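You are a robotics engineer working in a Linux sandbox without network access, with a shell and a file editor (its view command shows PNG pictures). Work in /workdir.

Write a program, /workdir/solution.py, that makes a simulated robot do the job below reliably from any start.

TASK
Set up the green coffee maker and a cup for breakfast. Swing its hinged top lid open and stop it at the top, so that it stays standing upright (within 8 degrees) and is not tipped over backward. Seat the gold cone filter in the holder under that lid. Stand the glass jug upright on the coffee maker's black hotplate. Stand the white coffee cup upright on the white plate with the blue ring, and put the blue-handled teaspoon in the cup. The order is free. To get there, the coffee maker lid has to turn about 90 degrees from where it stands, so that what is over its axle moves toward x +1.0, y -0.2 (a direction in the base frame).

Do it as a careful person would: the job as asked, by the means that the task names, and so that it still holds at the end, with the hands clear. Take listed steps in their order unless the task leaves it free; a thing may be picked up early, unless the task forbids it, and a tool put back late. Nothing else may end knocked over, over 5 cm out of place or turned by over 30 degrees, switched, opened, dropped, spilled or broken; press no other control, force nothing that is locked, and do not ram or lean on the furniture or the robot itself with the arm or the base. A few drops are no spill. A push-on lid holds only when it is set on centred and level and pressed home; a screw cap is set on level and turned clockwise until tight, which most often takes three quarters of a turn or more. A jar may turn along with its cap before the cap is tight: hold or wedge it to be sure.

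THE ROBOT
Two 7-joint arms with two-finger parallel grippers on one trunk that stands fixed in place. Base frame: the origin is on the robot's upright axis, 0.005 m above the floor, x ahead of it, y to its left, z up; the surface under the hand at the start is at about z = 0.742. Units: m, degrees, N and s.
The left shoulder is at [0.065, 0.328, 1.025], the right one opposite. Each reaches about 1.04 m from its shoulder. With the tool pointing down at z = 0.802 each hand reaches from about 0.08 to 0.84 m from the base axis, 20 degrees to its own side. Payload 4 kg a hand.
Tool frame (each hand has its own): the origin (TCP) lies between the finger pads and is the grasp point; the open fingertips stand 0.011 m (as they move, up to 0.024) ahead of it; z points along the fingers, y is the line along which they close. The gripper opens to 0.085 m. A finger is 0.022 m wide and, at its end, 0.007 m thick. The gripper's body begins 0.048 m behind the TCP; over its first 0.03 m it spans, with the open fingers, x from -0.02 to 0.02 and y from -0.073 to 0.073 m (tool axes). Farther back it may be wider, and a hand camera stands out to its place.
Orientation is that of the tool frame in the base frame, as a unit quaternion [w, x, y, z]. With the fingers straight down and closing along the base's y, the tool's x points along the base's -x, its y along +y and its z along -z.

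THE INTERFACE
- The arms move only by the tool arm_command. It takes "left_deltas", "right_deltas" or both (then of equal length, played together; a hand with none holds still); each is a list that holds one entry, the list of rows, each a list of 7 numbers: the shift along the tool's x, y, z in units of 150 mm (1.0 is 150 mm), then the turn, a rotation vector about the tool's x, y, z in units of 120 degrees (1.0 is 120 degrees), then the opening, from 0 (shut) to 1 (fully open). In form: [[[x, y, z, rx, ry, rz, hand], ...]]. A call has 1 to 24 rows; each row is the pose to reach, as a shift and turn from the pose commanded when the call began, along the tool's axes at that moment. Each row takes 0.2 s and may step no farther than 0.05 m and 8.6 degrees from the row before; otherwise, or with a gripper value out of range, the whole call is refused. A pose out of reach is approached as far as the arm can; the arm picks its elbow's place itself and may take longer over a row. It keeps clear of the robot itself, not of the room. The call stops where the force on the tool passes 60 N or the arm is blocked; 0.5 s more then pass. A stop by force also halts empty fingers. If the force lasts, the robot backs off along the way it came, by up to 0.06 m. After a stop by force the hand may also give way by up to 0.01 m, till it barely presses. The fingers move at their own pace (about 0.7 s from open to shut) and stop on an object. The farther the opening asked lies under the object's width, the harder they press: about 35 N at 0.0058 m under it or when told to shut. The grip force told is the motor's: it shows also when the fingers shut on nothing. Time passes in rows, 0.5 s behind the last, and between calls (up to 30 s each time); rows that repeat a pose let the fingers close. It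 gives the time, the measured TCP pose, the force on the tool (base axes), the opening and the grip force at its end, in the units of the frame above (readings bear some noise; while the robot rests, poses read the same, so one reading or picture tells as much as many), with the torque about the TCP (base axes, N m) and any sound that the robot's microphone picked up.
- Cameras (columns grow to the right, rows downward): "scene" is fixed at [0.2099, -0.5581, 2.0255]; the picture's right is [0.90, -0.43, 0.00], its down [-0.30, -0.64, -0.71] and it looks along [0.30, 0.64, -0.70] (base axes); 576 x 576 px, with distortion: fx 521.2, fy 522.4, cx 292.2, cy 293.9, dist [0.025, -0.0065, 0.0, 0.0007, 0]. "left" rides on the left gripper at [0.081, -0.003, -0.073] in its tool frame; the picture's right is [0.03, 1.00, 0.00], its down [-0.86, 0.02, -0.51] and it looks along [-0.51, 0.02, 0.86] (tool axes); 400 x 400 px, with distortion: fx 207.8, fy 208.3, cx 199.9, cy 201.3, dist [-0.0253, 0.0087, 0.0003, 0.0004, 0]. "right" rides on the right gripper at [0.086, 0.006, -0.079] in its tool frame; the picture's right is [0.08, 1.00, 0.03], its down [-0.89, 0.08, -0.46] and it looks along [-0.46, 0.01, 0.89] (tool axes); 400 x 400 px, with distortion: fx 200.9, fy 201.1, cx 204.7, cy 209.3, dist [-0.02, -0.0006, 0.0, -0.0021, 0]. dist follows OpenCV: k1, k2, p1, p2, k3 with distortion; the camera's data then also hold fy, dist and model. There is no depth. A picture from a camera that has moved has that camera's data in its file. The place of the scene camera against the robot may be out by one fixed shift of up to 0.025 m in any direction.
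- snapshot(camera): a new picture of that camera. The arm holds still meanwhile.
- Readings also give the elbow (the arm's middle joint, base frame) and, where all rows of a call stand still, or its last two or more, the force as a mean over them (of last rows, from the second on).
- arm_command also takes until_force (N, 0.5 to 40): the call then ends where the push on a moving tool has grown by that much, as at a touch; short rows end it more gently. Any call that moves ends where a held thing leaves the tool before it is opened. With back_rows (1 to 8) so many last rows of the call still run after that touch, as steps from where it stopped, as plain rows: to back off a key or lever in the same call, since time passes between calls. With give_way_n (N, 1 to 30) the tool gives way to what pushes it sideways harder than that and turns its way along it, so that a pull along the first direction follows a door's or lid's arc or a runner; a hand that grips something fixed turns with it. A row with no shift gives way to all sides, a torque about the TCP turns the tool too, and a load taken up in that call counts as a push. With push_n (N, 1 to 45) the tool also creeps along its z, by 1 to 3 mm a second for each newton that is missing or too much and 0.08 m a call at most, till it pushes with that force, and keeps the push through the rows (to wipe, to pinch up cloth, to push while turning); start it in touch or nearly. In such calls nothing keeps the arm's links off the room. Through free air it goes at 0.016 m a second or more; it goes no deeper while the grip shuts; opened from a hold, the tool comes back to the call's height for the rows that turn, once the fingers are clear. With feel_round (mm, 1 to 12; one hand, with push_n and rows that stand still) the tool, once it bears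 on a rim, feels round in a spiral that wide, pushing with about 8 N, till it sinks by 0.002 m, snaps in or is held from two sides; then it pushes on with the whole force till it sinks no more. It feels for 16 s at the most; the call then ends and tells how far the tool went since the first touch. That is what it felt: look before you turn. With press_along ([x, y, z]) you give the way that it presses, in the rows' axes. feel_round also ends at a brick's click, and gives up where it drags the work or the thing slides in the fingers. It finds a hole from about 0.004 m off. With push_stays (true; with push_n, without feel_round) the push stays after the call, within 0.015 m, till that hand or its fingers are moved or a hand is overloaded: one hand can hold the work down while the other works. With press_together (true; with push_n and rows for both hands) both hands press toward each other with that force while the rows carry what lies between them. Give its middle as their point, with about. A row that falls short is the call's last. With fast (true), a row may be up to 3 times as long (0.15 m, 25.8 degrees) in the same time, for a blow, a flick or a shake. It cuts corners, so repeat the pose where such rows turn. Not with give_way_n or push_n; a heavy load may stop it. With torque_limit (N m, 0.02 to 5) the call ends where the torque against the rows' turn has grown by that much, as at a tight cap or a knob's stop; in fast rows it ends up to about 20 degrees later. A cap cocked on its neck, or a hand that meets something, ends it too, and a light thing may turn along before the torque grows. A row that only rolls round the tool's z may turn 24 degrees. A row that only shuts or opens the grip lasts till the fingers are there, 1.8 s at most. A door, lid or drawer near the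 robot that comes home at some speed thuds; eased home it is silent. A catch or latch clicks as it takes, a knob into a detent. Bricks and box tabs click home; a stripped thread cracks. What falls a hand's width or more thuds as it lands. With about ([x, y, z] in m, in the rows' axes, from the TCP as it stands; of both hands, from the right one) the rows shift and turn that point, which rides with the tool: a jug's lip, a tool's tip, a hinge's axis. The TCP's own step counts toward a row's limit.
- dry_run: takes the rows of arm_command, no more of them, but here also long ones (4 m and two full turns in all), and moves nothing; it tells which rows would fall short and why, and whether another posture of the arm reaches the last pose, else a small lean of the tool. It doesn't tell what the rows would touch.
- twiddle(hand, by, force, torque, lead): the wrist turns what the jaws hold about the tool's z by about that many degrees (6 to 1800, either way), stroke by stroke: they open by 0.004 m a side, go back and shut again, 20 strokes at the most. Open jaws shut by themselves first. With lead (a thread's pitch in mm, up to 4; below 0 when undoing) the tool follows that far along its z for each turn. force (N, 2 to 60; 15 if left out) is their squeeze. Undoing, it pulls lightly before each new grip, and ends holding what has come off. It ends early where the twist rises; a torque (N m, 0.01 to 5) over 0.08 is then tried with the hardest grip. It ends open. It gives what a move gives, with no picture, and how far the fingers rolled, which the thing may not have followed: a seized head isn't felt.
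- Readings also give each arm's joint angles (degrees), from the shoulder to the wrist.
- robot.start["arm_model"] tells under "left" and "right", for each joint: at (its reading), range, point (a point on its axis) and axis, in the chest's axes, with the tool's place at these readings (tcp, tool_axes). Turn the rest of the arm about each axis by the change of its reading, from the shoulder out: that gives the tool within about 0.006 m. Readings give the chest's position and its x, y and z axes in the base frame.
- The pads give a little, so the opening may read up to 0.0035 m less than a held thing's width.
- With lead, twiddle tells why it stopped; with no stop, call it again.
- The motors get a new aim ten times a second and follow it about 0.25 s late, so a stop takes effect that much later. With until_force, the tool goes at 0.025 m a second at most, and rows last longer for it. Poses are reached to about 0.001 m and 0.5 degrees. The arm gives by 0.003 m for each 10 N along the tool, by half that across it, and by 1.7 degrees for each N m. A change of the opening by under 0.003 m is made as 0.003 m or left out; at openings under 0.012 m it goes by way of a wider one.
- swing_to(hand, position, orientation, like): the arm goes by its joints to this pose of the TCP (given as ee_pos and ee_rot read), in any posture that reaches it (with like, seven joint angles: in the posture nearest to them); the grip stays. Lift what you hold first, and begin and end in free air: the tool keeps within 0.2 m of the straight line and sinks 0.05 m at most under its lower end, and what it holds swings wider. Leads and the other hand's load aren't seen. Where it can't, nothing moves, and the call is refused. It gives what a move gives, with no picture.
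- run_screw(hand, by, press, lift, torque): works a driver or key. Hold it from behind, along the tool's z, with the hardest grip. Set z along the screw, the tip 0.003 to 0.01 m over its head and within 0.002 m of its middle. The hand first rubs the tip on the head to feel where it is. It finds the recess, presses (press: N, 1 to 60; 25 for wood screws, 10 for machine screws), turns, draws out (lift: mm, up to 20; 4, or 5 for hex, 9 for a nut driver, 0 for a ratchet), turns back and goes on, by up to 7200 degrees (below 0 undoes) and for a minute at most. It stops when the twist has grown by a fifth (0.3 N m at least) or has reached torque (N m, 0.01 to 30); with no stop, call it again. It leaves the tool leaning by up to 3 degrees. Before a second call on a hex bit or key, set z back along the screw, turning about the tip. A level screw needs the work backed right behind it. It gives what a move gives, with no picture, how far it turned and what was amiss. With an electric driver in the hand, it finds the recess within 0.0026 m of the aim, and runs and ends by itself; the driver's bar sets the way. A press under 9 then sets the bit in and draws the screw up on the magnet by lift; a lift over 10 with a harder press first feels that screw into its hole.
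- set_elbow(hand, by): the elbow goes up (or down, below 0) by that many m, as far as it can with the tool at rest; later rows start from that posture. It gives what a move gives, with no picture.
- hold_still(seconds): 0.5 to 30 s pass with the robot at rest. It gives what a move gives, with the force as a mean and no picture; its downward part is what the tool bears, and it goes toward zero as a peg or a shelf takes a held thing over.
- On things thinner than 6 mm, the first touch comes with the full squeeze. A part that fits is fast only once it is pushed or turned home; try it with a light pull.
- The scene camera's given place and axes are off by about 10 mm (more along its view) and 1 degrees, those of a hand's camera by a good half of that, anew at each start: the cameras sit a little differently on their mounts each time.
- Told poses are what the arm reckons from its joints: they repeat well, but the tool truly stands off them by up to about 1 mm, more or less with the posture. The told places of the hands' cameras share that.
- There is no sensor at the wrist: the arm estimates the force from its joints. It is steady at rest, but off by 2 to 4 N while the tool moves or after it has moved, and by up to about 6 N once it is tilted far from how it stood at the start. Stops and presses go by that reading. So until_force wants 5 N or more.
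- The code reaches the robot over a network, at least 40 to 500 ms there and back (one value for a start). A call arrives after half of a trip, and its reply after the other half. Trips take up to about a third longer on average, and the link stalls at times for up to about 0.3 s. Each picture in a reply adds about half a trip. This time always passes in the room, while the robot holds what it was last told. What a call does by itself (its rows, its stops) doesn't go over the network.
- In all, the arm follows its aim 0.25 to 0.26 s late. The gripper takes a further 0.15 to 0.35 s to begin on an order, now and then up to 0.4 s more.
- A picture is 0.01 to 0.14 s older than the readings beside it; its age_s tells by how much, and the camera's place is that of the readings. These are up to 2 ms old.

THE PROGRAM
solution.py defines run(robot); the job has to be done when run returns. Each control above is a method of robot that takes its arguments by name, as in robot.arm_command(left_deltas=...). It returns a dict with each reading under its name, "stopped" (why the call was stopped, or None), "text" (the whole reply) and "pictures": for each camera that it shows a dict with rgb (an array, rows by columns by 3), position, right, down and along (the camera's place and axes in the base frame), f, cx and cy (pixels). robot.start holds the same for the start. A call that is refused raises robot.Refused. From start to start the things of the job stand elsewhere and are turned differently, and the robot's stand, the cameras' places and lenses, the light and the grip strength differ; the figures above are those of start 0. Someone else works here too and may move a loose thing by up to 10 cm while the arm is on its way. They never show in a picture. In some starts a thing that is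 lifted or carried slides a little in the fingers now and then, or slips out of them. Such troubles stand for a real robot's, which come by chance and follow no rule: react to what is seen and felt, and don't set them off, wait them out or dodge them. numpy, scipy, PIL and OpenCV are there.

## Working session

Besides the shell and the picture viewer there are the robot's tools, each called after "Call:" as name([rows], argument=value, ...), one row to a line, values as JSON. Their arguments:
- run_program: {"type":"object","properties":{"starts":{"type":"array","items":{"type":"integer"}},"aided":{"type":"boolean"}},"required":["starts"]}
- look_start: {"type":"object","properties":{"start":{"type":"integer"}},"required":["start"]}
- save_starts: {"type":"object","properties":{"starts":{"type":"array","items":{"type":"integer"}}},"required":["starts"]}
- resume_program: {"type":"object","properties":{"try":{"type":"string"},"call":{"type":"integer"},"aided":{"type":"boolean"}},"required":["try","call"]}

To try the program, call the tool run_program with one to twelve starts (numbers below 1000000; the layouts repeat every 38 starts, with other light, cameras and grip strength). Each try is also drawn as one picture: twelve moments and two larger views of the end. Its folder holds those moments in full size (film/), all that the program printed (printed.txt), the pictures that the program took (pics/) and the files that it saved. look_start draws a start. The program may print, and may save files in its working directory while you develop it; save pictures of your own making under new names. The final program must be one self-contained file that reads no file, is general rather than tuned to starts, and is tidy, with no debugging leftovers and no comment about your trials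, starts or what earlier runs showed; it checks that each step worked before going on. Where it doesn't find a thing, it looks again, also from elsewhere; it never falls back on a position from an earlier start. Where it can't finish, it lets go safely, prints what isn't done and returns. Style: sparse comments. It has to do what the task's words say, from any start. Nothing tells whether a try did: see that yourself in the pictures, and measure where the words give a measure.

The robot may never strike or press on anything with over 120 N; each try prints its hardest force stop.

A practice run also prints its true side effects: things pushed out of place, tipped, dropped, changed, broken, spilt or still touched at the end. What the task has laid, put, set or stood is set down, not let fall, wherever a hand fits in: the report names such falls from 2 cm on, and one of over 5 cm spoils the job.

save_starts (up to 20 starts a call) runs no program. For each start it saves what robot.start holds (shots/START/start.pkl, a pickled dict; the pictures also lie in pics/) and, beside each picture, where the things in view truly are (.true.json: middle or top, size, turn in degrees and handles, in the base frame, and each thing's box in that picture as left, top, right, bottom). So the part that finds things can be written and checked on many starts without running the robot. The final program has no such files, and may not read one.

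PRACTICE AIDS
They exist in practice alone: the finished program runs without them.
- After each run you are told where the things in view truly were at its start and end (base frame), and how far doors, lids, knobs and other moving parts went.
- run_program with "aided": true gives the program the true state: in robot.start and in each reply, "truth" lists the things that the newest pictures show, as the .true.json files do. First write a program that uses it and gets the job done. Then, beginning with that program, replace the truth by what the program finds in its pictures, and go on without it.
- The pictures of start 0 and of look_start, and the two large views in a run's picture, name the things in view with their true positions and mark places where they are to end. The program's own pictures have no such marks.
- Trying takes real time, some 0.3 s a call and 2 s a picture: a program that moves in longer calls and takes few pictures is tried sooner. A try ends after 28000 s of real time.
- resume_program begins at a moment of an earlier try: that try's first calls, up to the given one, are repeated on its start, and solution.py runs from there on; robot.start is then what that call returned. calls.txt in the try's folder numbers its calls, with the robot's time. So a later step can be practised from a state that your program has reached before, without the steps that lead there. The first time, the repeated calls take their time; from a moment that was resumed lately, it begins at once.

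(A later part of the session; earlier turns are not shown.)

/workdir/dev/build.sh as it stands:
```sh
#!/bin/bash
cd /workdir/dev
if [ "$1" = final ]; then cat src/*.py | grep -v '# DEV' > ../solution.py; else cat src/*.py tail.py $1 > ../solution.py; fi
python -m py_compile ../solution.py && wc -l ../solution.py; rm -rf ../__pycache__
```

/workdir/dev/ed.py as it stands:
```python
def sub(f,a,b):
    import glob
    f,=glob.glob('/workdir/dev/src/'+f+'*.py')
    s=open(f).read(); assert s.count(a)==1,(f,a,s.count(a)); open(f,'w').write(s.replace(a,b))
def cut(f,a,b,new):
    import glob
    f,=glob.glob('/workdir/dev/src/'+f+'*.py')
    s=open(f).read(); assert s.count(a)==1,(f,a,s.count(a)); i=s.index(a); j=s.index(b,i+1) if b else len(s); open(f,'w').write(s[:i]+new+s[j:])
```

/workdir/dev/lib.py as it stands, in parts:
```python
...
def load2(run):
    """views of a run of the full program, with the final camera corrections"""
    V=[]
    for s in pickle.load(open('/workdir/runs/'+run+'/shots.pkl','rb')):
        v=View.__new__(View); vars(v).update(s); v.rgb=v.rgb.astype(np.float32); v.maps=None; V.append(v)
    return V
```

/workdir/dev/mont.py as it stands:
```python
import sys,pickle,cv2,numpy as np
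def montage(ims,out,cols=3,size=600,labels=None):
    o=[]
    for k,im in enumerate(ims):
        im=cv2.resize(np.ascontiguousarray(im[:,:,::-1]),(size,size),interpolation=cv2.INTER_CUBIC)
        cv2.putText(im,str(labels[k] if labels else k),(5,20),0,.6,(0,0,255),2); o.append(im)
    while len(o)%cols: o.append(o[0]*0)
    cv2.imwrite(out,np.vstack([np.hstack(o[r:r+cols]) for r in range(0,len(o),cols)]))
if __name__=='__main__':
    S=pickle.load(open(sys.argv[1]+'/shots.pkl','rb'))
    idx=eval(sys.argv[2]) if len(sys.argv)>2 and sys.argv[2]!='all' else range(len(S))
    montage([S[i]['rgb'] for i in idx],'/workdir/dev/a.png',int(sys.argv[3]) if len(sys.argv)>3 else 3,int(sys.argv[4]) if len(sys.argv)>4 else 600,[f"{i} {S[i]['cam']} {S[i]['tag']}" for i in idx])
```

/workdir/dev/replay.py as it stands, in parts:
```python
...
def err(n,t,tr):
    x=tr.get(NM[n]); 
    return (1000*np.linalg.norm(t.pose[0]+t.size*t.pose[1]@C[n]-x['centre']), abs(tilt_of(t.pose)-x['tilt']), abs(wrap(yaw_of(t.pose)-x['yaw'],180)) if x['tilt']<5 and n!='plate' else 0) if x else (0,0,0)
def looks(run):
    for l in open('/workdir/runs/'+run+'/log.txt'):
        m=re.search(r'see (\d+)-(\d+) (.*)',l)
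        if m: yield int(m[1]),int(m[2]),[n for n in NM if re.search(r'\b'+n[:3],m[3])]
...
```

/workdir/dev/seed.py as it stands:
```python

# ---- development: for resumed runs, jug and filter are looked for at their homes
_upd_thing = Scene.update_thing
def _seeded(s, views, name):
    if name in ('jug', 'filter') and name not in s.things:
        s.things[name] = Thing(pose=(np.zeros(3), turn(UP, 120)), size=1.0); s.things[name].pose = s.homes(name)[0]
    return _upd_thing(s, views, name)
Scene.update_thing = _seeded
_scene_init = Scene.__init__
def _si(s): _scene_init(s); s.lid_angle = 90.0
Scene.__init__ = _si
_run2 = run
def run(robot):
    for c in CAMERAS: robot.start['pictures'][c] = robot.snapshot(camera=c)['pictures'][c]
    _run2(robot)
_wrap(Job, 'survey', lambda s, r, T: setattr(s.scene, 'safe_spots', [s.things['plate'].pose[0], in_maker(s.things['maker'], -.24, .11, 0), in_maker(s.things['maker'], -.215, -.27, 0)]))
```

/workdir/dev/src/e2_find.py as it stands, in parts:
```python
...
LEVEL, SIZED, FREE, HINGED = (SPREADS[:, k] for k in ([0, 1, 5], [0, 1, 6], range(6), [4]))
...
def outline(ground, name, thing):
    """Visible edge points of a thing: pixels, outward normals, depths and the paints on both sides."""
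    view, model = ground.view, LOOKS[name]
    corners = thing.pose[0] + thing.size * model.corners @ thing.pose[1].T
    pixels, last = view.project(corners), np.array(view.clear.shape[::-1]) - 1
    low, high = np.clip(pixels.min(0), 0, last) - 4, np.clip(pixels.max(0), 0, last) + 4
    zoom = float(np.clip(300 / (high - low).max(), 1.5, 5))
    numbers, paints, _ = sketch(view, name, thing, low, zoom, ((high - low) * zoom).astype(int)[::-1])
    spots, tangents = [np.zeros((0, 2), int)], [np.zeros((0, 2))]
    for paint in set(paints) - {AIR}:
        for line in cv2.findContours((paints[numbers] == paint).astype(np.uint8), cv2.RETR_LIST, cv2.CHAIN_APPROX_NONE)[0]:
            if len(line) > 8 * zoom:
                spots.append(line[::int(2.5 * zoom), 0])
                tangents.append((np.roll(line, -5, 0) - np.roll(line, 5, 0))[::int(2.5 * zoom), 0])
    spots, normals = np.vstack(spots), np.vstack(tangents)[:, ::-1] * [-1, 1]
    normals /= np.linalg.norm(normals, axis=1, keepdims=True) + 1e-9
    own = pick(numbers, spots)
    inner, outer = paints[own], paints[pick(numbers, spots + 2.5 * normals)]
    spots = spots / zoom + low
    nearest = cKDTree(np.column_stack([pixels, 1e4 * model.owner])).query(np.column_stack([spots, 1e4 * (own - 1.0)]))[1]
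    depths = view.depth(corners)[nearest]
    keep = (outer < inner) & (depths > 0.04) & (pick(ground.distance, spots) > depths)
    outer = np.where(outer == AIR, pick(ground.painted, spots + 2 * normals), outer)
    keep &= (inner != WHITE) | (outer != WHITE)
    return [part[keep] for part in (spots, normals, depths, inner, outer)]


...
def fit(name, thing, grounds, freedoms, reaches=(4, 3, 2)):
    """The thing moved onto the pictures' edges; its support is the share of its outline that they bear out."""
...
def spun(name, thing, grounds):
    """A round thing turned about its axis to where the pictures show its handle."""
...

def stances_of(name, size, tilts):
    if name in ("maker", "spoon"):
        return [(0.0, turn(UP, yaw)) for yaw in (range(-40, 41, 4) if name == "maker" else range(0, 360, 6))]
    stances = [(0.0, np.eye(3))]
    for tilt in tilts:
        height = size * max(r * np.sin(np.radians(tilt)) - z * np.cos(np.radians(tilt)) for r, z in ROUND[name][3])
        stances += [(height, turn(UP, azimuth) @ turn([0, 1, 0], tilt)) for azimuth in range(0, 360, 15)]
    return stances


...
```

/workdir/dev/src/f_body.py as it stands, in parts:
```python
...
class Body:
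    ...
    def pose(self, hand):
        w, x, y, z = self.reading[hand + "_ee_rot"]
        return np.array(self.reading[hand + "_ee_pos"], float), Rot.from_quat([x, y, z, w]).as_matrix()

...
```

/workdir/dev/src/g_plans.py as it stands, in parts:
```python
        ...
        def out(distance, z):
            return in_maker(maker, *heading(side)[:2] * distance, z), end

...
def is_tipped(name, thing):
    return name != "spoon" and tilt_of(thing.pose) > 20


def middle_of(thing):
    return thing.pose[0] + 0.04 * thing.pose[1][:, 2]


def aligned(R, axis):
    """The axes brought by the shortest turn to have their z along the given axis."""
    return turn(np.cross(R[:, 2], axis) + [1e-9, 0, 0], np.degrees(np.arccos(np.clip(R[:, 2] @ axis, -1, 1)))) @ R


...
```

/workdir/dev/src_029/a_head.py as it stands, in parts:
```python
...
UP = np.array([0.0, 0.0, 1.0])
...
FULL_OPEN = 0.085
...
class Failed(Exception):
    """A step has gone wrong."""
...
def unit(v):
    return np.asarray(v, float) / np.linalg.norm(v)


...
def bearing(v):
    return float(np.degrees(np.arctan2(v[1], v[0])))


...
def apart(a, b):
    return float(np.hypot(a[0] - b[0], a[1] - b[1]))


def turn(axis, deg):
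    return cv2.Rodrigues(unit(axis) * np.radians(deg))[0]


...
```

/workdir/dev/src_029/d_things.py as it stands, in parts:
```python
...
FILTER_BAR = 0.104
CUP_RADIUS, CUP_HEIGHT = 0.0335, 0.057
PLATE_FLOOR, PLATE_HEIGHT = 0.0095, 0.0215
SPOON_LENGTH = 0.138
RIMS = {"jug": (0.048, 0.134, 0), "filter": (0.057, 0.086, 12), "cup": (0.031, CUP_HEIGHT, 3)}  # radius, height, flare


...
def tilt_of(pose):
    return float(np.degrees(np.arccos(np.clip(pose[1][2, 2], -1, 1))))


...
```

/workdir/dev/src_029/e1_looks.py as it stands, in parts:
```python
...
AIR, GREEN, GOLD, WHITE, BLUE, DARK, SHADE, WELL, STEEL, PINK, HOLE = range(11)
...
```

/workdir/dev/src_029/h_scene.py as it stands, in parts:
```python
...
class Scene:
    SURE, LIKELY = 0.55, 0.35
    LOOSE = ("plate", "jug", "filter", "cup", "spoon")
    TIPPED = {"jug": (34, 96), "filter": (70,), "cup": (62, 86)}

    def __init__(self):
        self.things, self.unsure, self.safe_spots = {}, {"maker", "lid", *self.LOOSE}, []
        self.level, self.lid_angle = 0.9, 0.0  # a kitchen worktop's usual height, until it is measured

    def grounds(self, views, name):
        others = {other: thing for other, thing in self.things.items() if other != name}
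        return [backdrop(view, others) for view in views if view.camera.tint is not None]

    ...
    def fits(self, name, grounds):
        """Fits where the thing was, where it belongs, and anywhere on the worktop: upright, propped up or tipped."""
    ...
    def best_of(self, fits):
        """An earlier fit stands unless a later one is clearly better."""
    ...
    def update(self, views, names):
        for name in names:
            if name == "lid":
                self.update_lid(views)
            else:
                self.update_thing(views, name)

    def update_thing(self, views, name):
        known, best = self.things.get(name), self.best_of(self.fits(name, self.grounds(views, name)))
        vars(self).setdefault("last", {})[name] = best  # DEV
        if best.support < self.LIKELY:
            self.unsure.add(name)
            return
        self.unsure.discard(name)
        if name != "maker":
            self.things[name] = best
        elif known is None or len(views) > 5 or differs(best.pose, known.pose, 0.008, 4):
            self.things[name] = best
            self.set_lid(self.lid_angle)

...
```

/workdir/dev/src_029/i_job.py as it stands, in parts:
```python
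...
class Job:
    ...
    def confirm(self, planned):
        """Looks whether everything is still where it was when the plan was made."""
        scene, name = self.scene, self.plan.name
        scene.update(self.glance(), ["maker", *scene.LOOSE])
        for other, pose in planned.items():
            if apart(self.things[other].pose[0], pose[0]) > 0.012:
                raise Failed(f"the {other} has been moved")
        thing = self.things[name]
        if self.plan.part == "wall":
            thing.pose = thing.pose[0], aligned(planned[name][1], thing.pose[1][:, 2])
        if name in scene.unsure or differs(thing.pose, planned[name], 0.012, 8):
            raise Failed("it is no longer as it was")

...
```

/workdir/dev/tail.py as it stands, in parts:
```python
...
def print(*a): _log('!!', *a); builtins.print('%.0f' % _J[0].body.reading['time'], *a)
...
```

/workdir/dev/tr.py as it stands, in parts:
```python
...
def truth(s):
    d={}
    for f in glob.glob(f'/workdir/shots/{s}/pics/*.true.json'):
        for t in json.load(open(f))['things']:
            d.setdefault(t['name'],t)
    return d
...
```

View /workdir/dev/m.png

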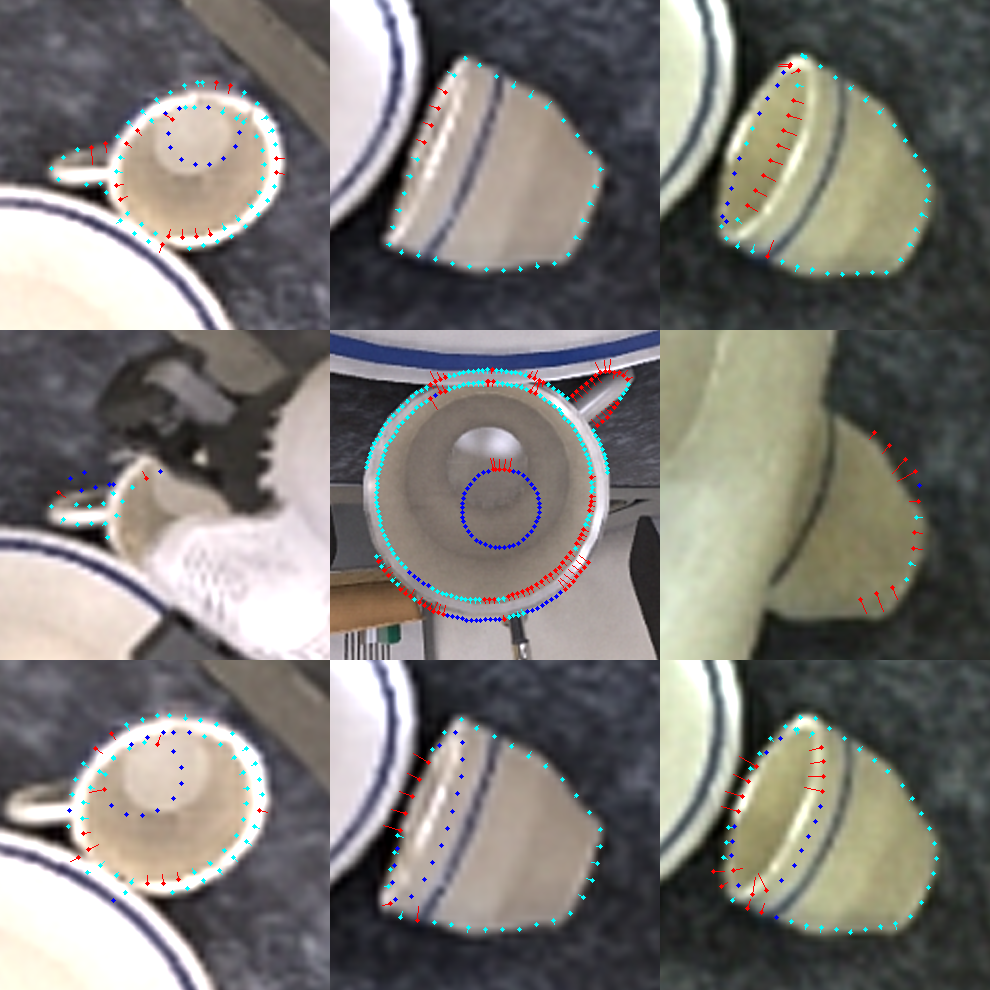

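```bash
cd /workdir/dev; export OMP_NUM_THREADS=1; cat > t44.py <<'E'
# follows a lying cup through the logged looks
from replay import *
for run in ('033_start190936','015_start17','016_start29','016_start37','017_start74'):
    V=load2(run); out=[]; prev=None; was=None
    for a,b,names in looks(run):
        vs=V[a:b+1]; x=vs[-1].truth.get('coffee cup')
        if not x or 'cup' not in names or not 60<x['tilt']<70 or len(out)>18: continue
        s=Scene(); s.level=vs[-1].level; s.things={k:t for k,t in vs[-1].things.items() if k!='cup' and not (k=='filter' and run=='016_start29')}
        if prev and was==x['centre']: s.things['cup']=prev
        s.update(vs,['cup']); prev=s.things.get('cup'); was=x['centre']; out.append('%.2f:%.0f/%.0f'%(s.last['cup'].support,*err('cup',s.last['cup'],vs[-1].truth)[:2]))
    print(run,*out)
E
python t44.py; python - <<'E'
from ed import *
sub('e2_find','''    keep &= (inner != WHITE) | (outer != WHITE)
''','''    keep &= (inner != WHITE) | (outer != WHITE)
    keep &= (inner != WELL) | (not is_tipped(name, thing))  # a cup's floor is dark only while it stands
''')
E
echo; python t44.py
```

```text
033_start190936 0.73:4/6 0.69:3/3 0.58:4/2 0.61:5/2 0.59:8/30 0.70:15/31 0.40:16/24 0.64:16/30 0.85:146/65 0.55:6/10 0.56:4/7 0.61:4/6 0.59:4/6 0.58:6/10 0.50:6/6 0.44:8/2 0.57:5/4 0.61:6/5 0.58:5/5
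015_start17 0.64:2/5 0.66:3/3 0.61:4/0 0.67:5/1 0.59:4/2 0.59:4/1 0.68:5/2 0.62:4/1 0.60:4/1 0.67:5/1 0.58:4/1 0.60:4/1 0.67:4/3 0.61:4/1 0.61:4/1 0.67:4/3 0.62:4/0 0.65:3/1 0.68:4/1
016_start29 0.50:13/18 0.46:11/17 0.43:10/20 0.49:10/18 0.61:5/9 0.74:4/6 0.76:4/6 0.73:3/5 0.74:3/5 0.79:3/5 0.72:3/5 0.71:3/5 0.79:4/6 0.70:4/5 0.73:3/4 0.75:3/4 0.73:3/5 0.72:3/4
016_start37 0.76:3/1 0.72:4/1 0.53:6/2 0.53:5/1
017_start74 0.82:4/5 0.69:2/1 0.57:2/5 0.84:3/2 0.60:4/2 0.60:2/4 0.51:3/5

033_start190936 0.73:4/6 0.69:3/3 0.58:4/2 0.72:4/3 0.59:4/6 0.69:8/11 0.49:7/9 0.55:7/11 0.67:7/12 0.64:5/9 0.56:5/9 0.75:0/1 0.65:3/4 0.71:5/8 0.60:6/5 0.54:7/1 0.59:5/3 0.64:5/4 0.61:5/3
015_start17 0.71:3/3 0.67:4/1 0.58:4/1 0.68:5/1 0.59:4/1 0.60:4/1 0.68:5/2 0.63:4/1 0.61:4/1 0.70:5/1 0.59:4/1 0.61:4/1 0.68:4/2 0.62:4/1 0.61:4/1 0.68:4/2 0.62:4/0 0.66:3/0 0.67:4/1
016_start29 0.50:13/18 0.46:11/17 0.43:10/20 0.49:10/18 0.61:5/9 0.74:4/6 0.76:4/6 0.73:3/5 0.74:3/5 0.79:3/5 0.72:3/5 0.71:3/5 0.79:4/6 0.70:4/5 0.73:3/4 0.75:3/4 0.73:3/5 0.72:3/4
016_start37 0.77:3/1 0.73:4/0 0.53:6/2 0.53:5/1
017_start74 0.82:4/5 0.67:6/10 0.58:4/6 0.83:4/5 0.56:6/11 0.57:3/5 0.49:3/4
```

```bash
cd /workdir/dev; export OMP_NUM_THREADS=1; python - <<'E'
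from ed import *
sub('d_things','CUP_RADIUS, CUP_HEIGHT = 0.0335, 0.057','CUP_RADIUS, CUP_HEIGHT, CUP_LYING_TILT = 0.0335, 0.057, 65')
sub('e2_find','''def stances_of(''','''def at_rest(cup, grounds):
    """The fit of a tipped cup at the tilt that its wall gives it on a level top."""
    R = cup.pose[1]
    axis = unit(np.cross(UP, R[:, 2]))
    R = turn(axis, CUP_LYING_TILT - tilt_of(cup.pose)) @ R
    cup = spun("cup", Thing(pose=(middle_of(cup) - 0.04 * R[:, 2], R), size=cup.size), grounds)
    tipping = np.array([0, 0, 0, *(axis @ cup.pose[1]), 0])
    return fit("cup", cup, grounds, FREE - np.outer(tipping, tipping @ FREE))


def stances_of(''')
sub('h_scene','"cup": (62, 86)','"cup": (CUP_LYING_TILT, 86)')
sub('h_scene','''        known, best = self.things.get(name), self.best_of(self.fits(name, self.grounds(views, name)))
''','''        known, grounds = self.things.get(name), self.grounds(views, name)
        best = self.best_of(self.fits(name, grounds))
        if name == "cup" and is_tipped(name, best):
            best = self.best_of([at_rest(best, grounds), best])
''')
E
python t44.py; python - <<'E'
from ed import *
sub('e2_find','''    cup = spun("cup", Thing(pose=(middle_of(cup) - 0.04 * R[:, 2], R), size=cup.size), grounds)
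    tipping = np.array([0, 0, 0, *(axis @ cup.pose[1]), 0])
    return fit("cup", cup, grounds, FREE - np.outer(tipping, tipping @ FREE))
''','''    pose, tipping = (middle_of(cup) - 0.04 * R[:, 2], R), np.array([0, 0, 0, *(axis @ R), 0])
    return fit("cup", Thing(pose=pose, size=cup.size), grounds, FREE - np.outer(tipping, tipping @ FREE))
''')
E
echo; python t44.py
```

```text
033_start190936 0.79:11/0 0.79:3/0 0.65:3/0 0.68:16/0 0.68:2/0 0.80:1/0 0.55:2/0 0.69:2/0 0.75:5/0 0.60:7/0 0.58:2/0 0.75:1/0 0.71:2/0 0.75:4/0 0.54:11/0 0.48:11/0 0.53:4/0 0.63:3/0 0.66:2/0
015_start17 0.69:5/0 0.62:4/0 0.59:4/0 0.70:5/0 0.60:4/0 0.60:4/0 0.70:5/0 0.64:4/0 0.62:4/0 0.70:5/0 0.60:4/0 0.62:4/0 0.69:4/0 0.61:4/0 0.62:4/0 0.70:4/0 0.63:4/0 0.66:3/0 0.67:4/0
016_start29 0.75:2/0 0.75:2/0 0.77:2/0 0.79:2/0 0.76:2/0 0.77:2/0 0.77:2/0 0.77:2/0 0.76:2/0 0.76:2/0 0.76:2/0 0.76:2/0 0.79:2/0 0.73:3/0 0.75:2/0 0.77:2/0 0.75:3/0 0.75:2/0
016_start37 0.76:3/2 0.77:3/2 0.68:1/2 0.67:1/2
017_start74 0.81:4/0 0.69:2/0 0.60:3/0 0.83:3/0 0.62:4/0 0.60:3/0 0.43:20/0

033_start190936 0.83:2/0 0.78:3/0 0.64:3/0 0.69:5/0 0.69:2/0 0.80:2/0 0.54:2/0 0.69:3/0 0.73:5/0 0.62:7/0 0.58:5/0 0.75:1/0 0.69:3/0 0.72:6/0 0.52:12/0 0.49:11/0 0.54:17/0 0.64:17/0 0.67:16/0
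015_start17 0.69:5/0 0.62:4/0 0.59:4/0 0.70:5/0 0.60:4/0 0.60:4/0 0.70:5/0 0.63:4/0 0.61:4/0 0.70:5/0 0.60:4/0 0.62:4/0 0.68:4/0 0.62:4/0 0.62:4/0 0.68:4/0 0.63:4/0 0.66:3/0 0.66:4/0
016_start29 0.76:2/0 0.75:2/0 0.76:2/0 0.80:2/0 0.75:2/0 0.77:2/0 0.77:2/0 0.77:2/0 0.76:2/0 0.75:2/0 0.76:2/0 0.76:2/0 0.78:2/0 0.72:3/0 0.76:2/0 0.77:2/0 0.75:3/0 0.75:2/0
016_start37 0.76:3/2 0.77:2/2 0.66:1/2 0.67:1/2
017_start74 0.81:4/0 0.69:3/0 0.59:5/0 0.81:3/0 0.62:4/0 0.62:3/0 0.47:3/0
```

```bash
cd /workdir/dev; export OMP_NUM_THREADS=1; python - <<'E'
from ed import *
sub('h_scene','''            best = self.best_of([at_rest(best, grounds), best])
''','''            lying = at_rest(best, grounds)
            best = self.best_of([at_rest(spun(name, lying, grounds), grounds), lying, best])
''')
E
python t44.py; ./build.sh seed.py
```

```text
033_start190936 0.83:4/0 0.79:3/0 0.66:3/0 0.69:16/0 0.68:2/0 0.80:2/0 0.55:2/0 0.70:2/0 0.69:9/0 0.57:8/0 0.61:2/0 0.75:1/0 0.68:2/0 0.69:9/0 0.44:24/0 0.49:11/0 0.68:2/0 0.68:2/0 0.69:2/0
015_start17 0.70:5/0 0.62:4/0 0.59:4/0 0.69:5/0 0.60:4/0 0.60:4/0 0.71:5/0 0.64:4/0 0.61:4/0 0.71:5/0 0.60:4/0 0.63:4/0 0.68:4/0 0.62:4/0 0.62:4/0 0.68:4/0 0.63:4/0 0.66:3/0 0.67:4/0
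016_start29 0.76:2/0 0.75:2/0 0.76:2/0 0.80:2/0 0.75:2/0 0.77:2/0 0.76:2/0 0.77:2/0 0.76:2/0 0.75:2/0 0.75:2/0 0.76:2/0 0.78:2/0 0.72:3/0 0.76:2/0 0.77:2/0 0.75:3/0 0.75:2/0
016_start37 0.76:3/2 0.77:2/2 0.66:1/2 0.66:1/2
017_start74 0.82:4/0 0.69:2/0 0.59:3/0 0.83:3/0 0.61:5/0 0.60:2/0 0.42:20/0
1826 ../solution.py
```

Call:
resume_program(try="029_start190936", call=166, aided=true)

```text
start 190936: the program ran to its end; ended at 633 s after 232 calls; force stops 0; side effects: none; picture: runs/034_start190936/film.png
truly, at the start (base frame, m): coffee maker lid middle [0.693, 0.053, 1.21], turned to -0.0 degrees (shut 0.0, open 100.0); coffee filter middle [0.402, -0.192, 0.951], turned 173.0 degrees; coffee jug middle [0.415, 0.189, 0.966], turned 26.0 degrees; coffee maker hotplate top [0.644, 0.057, 0.927], turned -96.0 degrees; coffee cup middle [0.615, -0.104, 0.926], turned -47.0 degrees; side plate middle [0.441, -0.006, 0.908], turned -90.0 degrees; teaspoon middle [0.712, -0.121, 0.901], turned -59.0 degrees; coffee cup1 top [0.605, -0.094, 0.901], turned -47.0 degrees; hob plus key middle [0.4, 0.384, 0.869], slid to -0.0 (shut 0.0, open 0.002); hob minus key middle [0.402, 0.434, 0.869], slid to -0.0 (shut 0.0, open 0.002); small front ring key middle [0.404, 0.523, 0.869], slid to -0.0 (shut 0.0, open 0.002); large back ring key middle [0.405, 0.585, 0.869], slid to -0.0 (shut 0.0, open 0.002); oven temperature dial middle [0.334, 0.422, 0.765], turned to 0.0 degrees (shut 0.0, open 300.0); small back ring key middle [0.407, 0.647, 0.869], slid to -0.0 (shut 0.0, open 0.002); coffee maker switch middle [0.559, 0.013, 0.912], turned to -10.0 degrees (shut -10.0, open 10.0)
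truly, at the end (base frame, m): coffee maker lid middle [0.825, 0.04, 1.341], turned to 89.9 degrees (shut 0.0, open 100.0); coffee filter middle [0.647, 0.06, 1.143], turned -150.0 degrees; coffee jug middle [0.633, 0.081, 0.997], turned 115.0 degrees; coffee maker hotplate top [0.644, 0.057, 0.927], turned -96.0 degrees; coffee cup middle [0.456, -0.006, 0.935], turned -2.0 degrees; side plate middle [0.441, -0.006, 0.908], turned -91.0 degrees; teaspoon middle [0.426, 0.022, 0.966], turned -57.0 degrees; coffee cup1 top [0.442, -0.005, 0.91], turned -2.0 degrees; hob plus key middle [0.4, 0.384, 0.869], slid to -0.0 (shut 0.0, open 0.002); hob minus key middle [0.402, 0.434, 0.869], slid to -0.0 (shut 0.0, open 0.002); small front ring key middle [0.404, 0.523, 0.869], slid to -0.0 (shut 0.0, open 0.002)
truly, parts that move: coffee maker lid turns from 0 (shut) to 100 (open) degrees: -0 at the start, -0 to 89.9 on the way, 89.9 at the end; hob plus key slides from 0 (shut) to 2 (open) mm: -0 at the start, -0 to -0 on the way, -0 at the end; hob minus key slides from 0 (shut) to 2 (open) mm: -0 at the start, -0 to -0 on the way, -0 at the end; small front ring key slides from 0 (shut) to 2 (open) mm: -0 at the start, -0 to -0 on the way, -0 at the end; large back ring key slides from 0 (shut) to 2 (open) mm: -0 at the start, -0 to -0 on the way, -0 at the end; oven temperature dial turns from 0 (shut) to 300 (open) degrees: 0 at the start, 0 to 0 on the way, 0 at the end; small back ring key slides from 0 (shut) to 2 (open) mm: -0 at the start, -0 to -0 on the way, -0 at the end; coffee maker switch turns from -10 (shut) to 10 (open) degrees: -10 at the start, -10 to -10 on the way, -10 at the end
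378 cup: it is no longer as it was
396 cup: the cup has been moved
418 cup: it is no longer as it was
429 cup: no hand can take it from where it is
455 cup: the cup has been moved
633 All done.
```

```bash
cd /workdir/dev; grep -v "plan cup None\| lid 9\| move \| grip " ../runs/034_start190936/log.txt | sed -E 's/mak [^c]*cup/cup/; s/ spo.*//' | cut -c1-110 | awk '/plan cup/{last=$0; n++; next} {if(n){print last" (x"n")"; n=0} print}' | sed -n 10,52p; OMP_NUM_THREADS=1 python - <<'E'
from lib import *
for v in load2('034_start190936')[23:66]:
    t=getattr(v,'things',{}).get('cup')
    if t and tilt_of(t.pose)>45:
        R=t.pose[1]; S=(turn(UP,bearing(R[:,2]))@turn([0,1,0],tilt_of(t.pose))).T@R
        print(v.number,'%.2f az %.0f spin %.0f'%(t.support,bearing(R[:,2]),bearing(S[:,0])),'foot',np.round(t.pose[0]*1000),'mid',np.round(middle_of(t)*1000))
E
```

```text
 354.7 held cup sup 0.66 mm 0.6 deg 1.4 e 5 > 4
 367.5    TRUE coffee cup [0.501, -0.128, 0.921] 42.0 65 0.86
 367.5 see 23-25 cup 0.68 e2 t65
 367.5 plan cup ('left', 0.0, [53.0, 25.0, 8.0, 89.0, -4.0, 41.0, 1.0]) 0.3s (x2)
 377.7 see 26-28 cup 0.70 e8 t65
 377.7 !! cup: it is no longer as it was
 387.4 see 29-31 cup 0.55 e5 t65
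 387.4 plan cup ('left', 0.0, [53.0, 25.0, 8.0, 89.0, -4.0, 41.0, 1.0]) 0.4s (x2)
 395.9 see 32-34 cup 0.61 e21 t65
 395.9 !! cup: the cup has been moved
 404.2 see 35-37 cup 0.69 e2 t65
 404.2 plan cup ('right', 0.0, [18.0, 40.0, 13.0, 63.0, -23.0, 98.0, 144.0]) 0.4s (x2)
 415.0 see 38-40 cup 0.78 e5 t65
 418.5 see 41-43 cup 0.49 e6 t65
 418.5 !! cup: it is no longer as it was
 428.7 see 44-46 cup 0.52 e7 t65
 428.7 !! cup: no hand can take it from where it is
 428.7 see 47-49 cup 0.59 e4 t65
 428.7 plan cup ('left', 0.0, [46.0, 27.0, -10.0, 87.0, 21.0, 46.0, -36.0]) 0.4s (x2)
 454.7 see 50-52 cup 0.74 e5 t65
 454.7 !! cup: the cup has been moved
 462.6 see 53-55 cup 0.69 e3 t65
 462.6 plan cup ('right', 0.0, [16.0, 22.0, -39.0, 100.0, 43.0, 66.0, -101.0]) 0.4s (x2)
 472.0 see 56-58 cup 0.76 e3 t65
 475.5 see 59-61 cup 0.59 e4 t65
 478.3 see 62-64 cup 0.47 e5 t65
 491.0    TRUE coffee cup [0.501, -0.125, 0.933] -1.0 5 0.898
 491.0 see 65-67 mak 0.71 e2 pla 0.92 e1 jug 0.56 e3 fil 0.54 e3
 491.0 held cup sup 0.73 mm 4.8 deg 3.5 e 5 > 1
 504.8    TRUE coffee cup [0.5, -0.127, 0.926] -2.0 0 0.897
 504.8 see 68-70 cup 0.83 e1
 504.8 plan cup ('right', 0.0, [30.0, 24.0, -22.0, 92.0, 36.0, 72.0, -110.0]) 0.4s (x1)
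 519.6 see 71-73 cup 0.81 e1
 524.0 see 74-76 cup 0.78 e1
 527.5 see 77-79 cup 0.77 e1
 535.3    TRUE coffee cup [0.454, -0.005, 0.965] -2.0 0 0.935
 535.3 see 80-82 mak 0.63 e2 pla 0.94 e1 jug 0.54 e3 fil 0.60 e3
 535.3 held cup sup 0.59 mm 3.0 deg 1.3 e 2 > 2
 555.1    TRUE coffee cup [0.456, -0.006, 0.935] -2.0 0 0.906
 555.1 see 83-85 cup 0.74 e1
 555.1 plan
 555.1 plan
 555.1 plan
25 0.68 az 120 spin -60 foot [ 503. -159.  915.] mid [ 485. -127.  932.]
28 0.70 az 132 spin -66 foot [ 510. -151.  916.] mid [ 485. -124.  933.]
31 0.55 az 132 spin -73 foot [ 510. -154.  914.] mid [ 486. -127.  931.]
34 0.61 az 147 spin 91 foot [ 517. -143.  916.] mid [ 487. -123.  933.]
37 0.69 az 121 spin -64 foot [ 504. -158.  915.] mid [ 485. -127.  932.]
40 0.78 az 129 spin -65 foot [ 508. -154.  915.] mid [ 486. -126.  932.]
43 0.49 az 133 spin -64 foot [ 510. -153.  916.] mid [ 486. -126.  933.]
46 0.52 az 132 spin -46 foot [ 510. -153.  914.] mid [ 486. -126.  931.]
49 0.59 az 128 spin -71 foot [ 508. -155.  914.] mid [ 485. -127.  931.]
52 0.74 az 111 spin -59 foot [ 495. -161.  916.] mid [ 482. -127.  933.]
55 0.69 az 121 spin -60 foot [ 503. -158.  915.] mid [ 485. -127.  932.]
58 0.76 az 126 spin -64 foot [ 507. -156.  915.] mid [ 485. -127.  932.]
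61 0.59 az 129 spin -63 foot [ 508. -156.  916.] mid [ 486. -128.  933.]
64 0.47 az 125 spin -59 foot [ 504. -157.  918.] mid [ 483. -127.  935.]
```

```bash
cd /workdir/dev; python - <<'E'
from ed import *
sub('g_plans','''def aligned(R, axis):''','''def about_middle(thing, R):
    """The thing's pose if it were turned about its middle to these axes."""
    return thing.pose[0] + middle_of(thing) - middle_of(Thing(pose=(thing.pose[0], R))), R


def aligned(R, axis):''')
sub('g_plans','''    return thing.pose[0] + middle_of(thing) - middle_of(Thing(pose=(thing.pose[0], R))), R
''','''    return middle_of(thing) - MIDDLE_HEIGHT * R[:, 2], R
''')
sub('g_plans','thing.pose[0] + 0.04 * thing.pose[1][:, 2]','thing.pose[0] + MIDDLE_HEIGHT * thing.pose[1][:, 2]')
sub('d_things','SPOON_LENGTH = 0.138\n','SPOON_LENGTH = 0.138\nMIDDLE_HEIGHT = 0.04\n')
cut('e2_find','def at_rest','def stances_of','''def at_rest(cup, grounds):
    """The fit of a tipped cup at the tilt that its wall gives it on a level top."""
    axis = unit(np.cross(UP, cup.pose[1][:, 2]))
    pose = about_middle(cup, turn(axis, CUP_LYING_TILT - tilt_of(cup.pose)) @ cup.pose[1])
    tipping = np.array([0, 0, 0, *(axis @ pose[1]), 0])
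    return fit("cup", Thing(pose=pose, size=cup.size), grounds, FREE - np.outer(tipping, tipping @ FREE))


''')
sub('i_job','''        for other, pose in planned.items():
            if apart(self.things[other].pose[0], pose[0]) > 0.012:
                raise Failed(f"the {other} has been moved")
        thing = self.things[name]
        if self.plan.part == "wall":
            thing.pose = thing.pose[0], aligned(planned[name][1], thing.pose[1][:, 2])
''','''        thing, axes = self.things[name], planned[name][1]
        if name == "cup" and is_tipped(name, thing) and axes[:, 2] @ thing.pose[1][:, 2] > 0.88:
            thing.pose = about_middle(thing, axes)
        elif self.plan.part == "wall":
            thing.pose = thing.pose[0], aligned(axes, thing.pose[1][:, 2])
        for other, pose in planned.items():
            if apart(self.things[other].pose[0], pose[0]) > 0.012:
                raise Failed(f"the {other} has been moved")
''')
E
cat seed.py > seed2.py; cat >> seed2.py <<'E'
_cg = cramped_grips
def cramped_grips(cup): return [g for g in _cg(cup) if g.opening != FULL_OPEN]
E
./build.sh seed2.py
```

```text
1835 ../solution.py
```

Call:
resume_program(try="029_start190936", call=166, aided=true)

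```text
start 190936: the program ran to its end; ended at 544 s after 173 calls; force stops 0; side effects: none; picture: runs/035_start190936/film.png
truly, at the start (base frame, m): coffee maker lid middle [0.693, 0.053, 1.21], turned to -0.0 degrees (shut 0.0, open 100.0); coffee filter middle [0.402, -0.192, 0.951], turned 173.0 degrees; coffee jug middle [0.415, 0.189, 0.966], turned 26.0 degrees; coffee maker hotplate top [0.644, 0.057, 0.927], turned -96.0 degrees; coffee cup middle [0.615, -0.104, 0.926], turned -47.0 degrees; side plate middle [0.441, -0.006, 0.908], turned -90.0 degrees; teaspoon middle [0.712, -0.121, 0.901], turned -59.0 degrees; coffee cup1 top [0.605, -0.094, 0.901], turned -47.0 degrees; hob plus key middle [0.4, 0.384, 0.869], slid to -0.0 (shut 0.0, open 0.002); hob minus key middle [0.402, 0.434, 0.869], slid to -0.0 (shut 0.0, open 0.002); small front ring key middle [0.404, 0.523, 0.869], slid to -0.0 (shut 0.0, open 0.002); large back ring key middle [0.405, 0.585, 0.869], slid to -0.0 (shut 0.0, open 0.002); oven temperature dial middle [0.334, 0.422, 0.765], turned to 0.0 degrees (shut 0.0, open 300.0); small back ring key middle [0.407, 0.647, 0.869], slid to -0.0 (shut 0.0, open 0.002); coffee maker switch middle [0.559, 0.013, 0.912], turned to -10.0 degrees (shut -10.0, open 10.0)
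truly, at the end (base frame, m): coffee maker lid middle [0.825, 0.04, 1.341], turned to 89.9 degrees (shut 0.0, open 100.0); coffee filter middle [0.647, 0.06, 1.143], turned -150.0 degrees; coffee jug middle [0.633, 0.081, 0.997], turned 115.0 degrees; coffee maker hotplate top [0.644, 0.057, 0.927], turned -96.0 degrees; coffee cup middle [0.457, -0.006, 0.935], turned 1.0 degrees; side plate middle [0.441, -0.006, 0.908], turned -91.0 degrees; teaspoon middle [0.427, 0.021, 0.966], turned -58.0 degrees; coffee cup1 top [0.442, -0.006, 0.91], turned 1.0 degrees; hob plus key middle [0.4, 0.384, 0.869], slid to -0.0 (shut 0.0, open 0.002); hob minus key middle [0.402, 0.434, 0.869], slid to -0.0 (shut 0.0, open 0.002); small front ring key middle [0.404, 0.523, 0.869], slid to -0.0 (shut 0.0, open 0.002)
truly, parts that move: coffee maker lid turns from 0 (shut) to 100 (open) degrees: -0 at the start, -0 to 89.9 on the way, 89.9 at the end; hob plus key slides from 0 (shut) to 2 (open) mm: -0 at the start, -0 to -0 on the way, -0 at the end; hob minus key slides from 0 (shut) to 2 (open) mm: -0 at the start, -0 to -0 on the way, -0 at the end; small front ring key slides from 0 (shut) to 2 (open) mm: -0 at the start, -0 to -0 on the way, -0 at the end; large back ring key slides from 0 (shut) to 2 (open) mm: -0 at the start, -0 to -0 on the way, -0 at the end; oven temperature dial turns from 0 (shut) to 300 (open) degrees: 0 at the start, 0 to 0 on the way, 0 at the end; small back ring key slides from 0 (shut) to 2 (open) mm: -0 at the start, -0 to -0 on the way, -0 at the end; coffee maker switch turns from -10 (shut) to 10 (open) degrees: -10 at the start, -10 to -10 on the way, -10 at the end
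336 ROWS right False [ 50. -50.  37. 106.   4.  66.  30.] [ 88. -68.  63. 106.  19.  50.  56.]
543 All done.
```

```bash
cd /workdir/dev; grep " grip \|TRUE coffee cup\|held cup" ../runs/035_start190936/log.txt | head -16 | cut -c1-110; ./build.sh final; cd ..; grep -c "DEV\|pickle\|development" solution.py; awk 'length>125' solution.py | wc -l; diff dev/final_029.py solution.py; cp solution.py dev/final_036.py; cp -r dev/src dev/src_036; python -c "
s=[285000+39*k for k in (1,4,7,10,13,16,19,22,24,28,31,35)]
print(s,[x%38 for x in s])"
```

```text
 335.6  grip r 0.07870870749173994 0.0788 
 352.4  grip r 0 0.0601 
 356.7    TRUE coffee cup [0.481, -0.141, 0.933] -77.0 64 0.871
 356.7 held cup sup 0.60 mm 0.9 deg 3.1 e 4 > 3
 364.9  grip r 0.07870870749173994 0.0788 
 371.0    TRUE coffee cup [0.491, -0.148, 0.921] -97.0 65 0.86
 377.9  grip r 0.085 0.0847 
 397.4  grip r 0 0.0704 
 404.9    TRUE coffee cup [0.52, -0.139, 0.935] 1.0 3 0.903
 404.9 held cup sup 0.68 mm 4.6 deg 2.3 e 6 > 2
 410.6  grip r 0.085 0.0851 
 417.1    TRUE coffee cup [0.521, -0.139, 0.926] 1.0 0 0.897
 420.7  grip l 0.085 0.0851 
 438.5  grip l 0 0.0671 
 442.4    TRUE coffee cup [0.456, -0.005, 0.963] 1.0 0 0.934
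 442.4 held cup sup 0.82 mm 2.7 deg 1.2 e 1 > 2
1754 ../solution.py
0
0
422c422
< CUP_RADIUS, CUP_HEIGHT = 0.0335, 0.057
---
> CUP_RADIUS, CUP_HEIGHT, CUP_LYING_TILT = 0.0335, 0.057, 65
424a425
> MIDDLE_HEIGHT = 0.04
656a658
>     keep &= (inner != WELL) | (not is_tipped(name, thing))  # a cup's floor is dark only while it stands
787a790,797
> def at_rest(cup, grounds):
>     """The fit of a tipped cup at the tilt that its wall gives it on a level top."""
>     axis = unit(np.cross(UP, cup.pose[1][:, 2]))
>     pose = about_middle(cup, turn(axis, CUP_LYING_TILT - tilt_of(cup.pose)) @ cup.pose[1])
>     tipping = np.array([0, 0, 0, *(axis @ pose[1]), 0])
>     return fit("cup", Thing(pose=pose, size=cup.size), grounds, FREE - np.outer(tipping, tipping @ FREE))
> 
> 
800c810
<     candidates = []
---
>     candidates, most = [], 24 if tilts and name == "cup" else 5
802c812
<         if len(candidates) < 5 and all(differs(place.pose, other.pose, 0.02, 25) for other in candidates):
---
>         if len(candidates) < most and all(differs(place.pose, other.pose, 0.02, 25) for other in candidates):
1067c1077,1078
<             means.append((turning_grips(name, thing) + rim_grips(name, thing), lying_goals(thing, places), self.to_feet))
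---
>             grips = turning_grips(name, thing) + rim_grips(name, thing) + (cramped_grips(thing) if name == "cup" else [])
>             means.append((grips, lying_goals(thing, places), self.to_feet))
1179c1190
< def waist_grips(cup, leans):
---
> def waist_grips(cup, leans, depth=0.012):
1183c1194
<                   2 * r, FULL_OPEN, 0.012, "wall")
---
>                   2 * r, FULL_OPEN, depth, "wall")
1186a1198,1205
> def cramped_grips(cup):
>     """Grips for a lying cup with little room: with the fingertips round it, or from its foot to its rim."""
>     height = CUP_HEIGHT * cup.size
>     lengthwise = [pinch(3, UP * height / 2, tool_frame(azimuth, 90, roll), height, height + 0.02, 0.002, "wall")
>                   for azimuth in range(0, 360, 10) for roll in (90, -90)]
>     return waist_grips(cup, (90, 70), 0.007) + lengthwise
> 
> 
1264c1283,1288
<     return thing.pose[0] + 0.04 * thing.pose[1][:, 2]
---
>     return thing.pose[0] + MIDDLE_HEIGHT * thing.pose[1][:, 2]
> 
> 
> def about_middle(thing, R):
>     """The thing's pose if it were turned about its middle to these axes."""
>     return middle_of(thing) - MIDDLE_HEIGHT * R[:, 2], R
1283c1307
<     """Still on its side, but with its mouth toward the robot."""
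---
>     """Still on its side: with its mouth toward the robot, or else only shifted."""
1286c1310,1311
<     return [(at(place, middle[2]) + change @ (p - middle), change @ R) for place in places for change in turns]
---
>     return [(at(place, middle[2]) + change @ (p - middle), change @ R)
>             for changes in (turns, [np.eye(3)]) for place in places for change in changes]
1322c1347
<     TIPPED = {"jug": (34, 96), "filter": (70,), "cup": (62, 86)}
---
>     TIPPED = {"jug": (34, 96), "filter": (70,), "cup": (CUP_LYING_TILT, 86)}
1401c1426,1430
<         known, best = self.things.get(name), self.best_of(self.fits(name, self.grounds(views, name)))
---
>         known, grounds = self.things.get(name), self.grounds(views, name)
>         best = self.best_of(self.fits(name, grounds))
>         if name == "cup" and is_tipped(name, best):
>             lying = at_rest(best, grounds)
>             best = self.best_of([at_rest(spun(name, lying, grounds), grounds), lying, best])
1561a1591,1595
>         thing, axes = self.things[name], planned[name][1]
>         if name == "cup" and is_tipped(name, thing) and axes[:, 2] @ thing.pose[1][:, 2] > 0.88:
>             thing.pose = about_middle(thing, axes)
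>         elif self.plan.part == "wall":
>             thing.pose = thing.pose[0], aligned(axes, thing.pose[1][:, 2])
1565,1567d1598
<         thing = self.things[name]
<         if self.plan.part == "wall":
<             thing.pose = thing.pose[0], aligned(planned[name][1], thing.pose[1][:, 2])
[285039, 285156, 285273, 285390, 285507, 285624, 285741, 285858, 285936, 286092, 286209, 286365] [1, 4, 7, 10, 13, 16, 19, 22, 24, 28, 31, 35]
```

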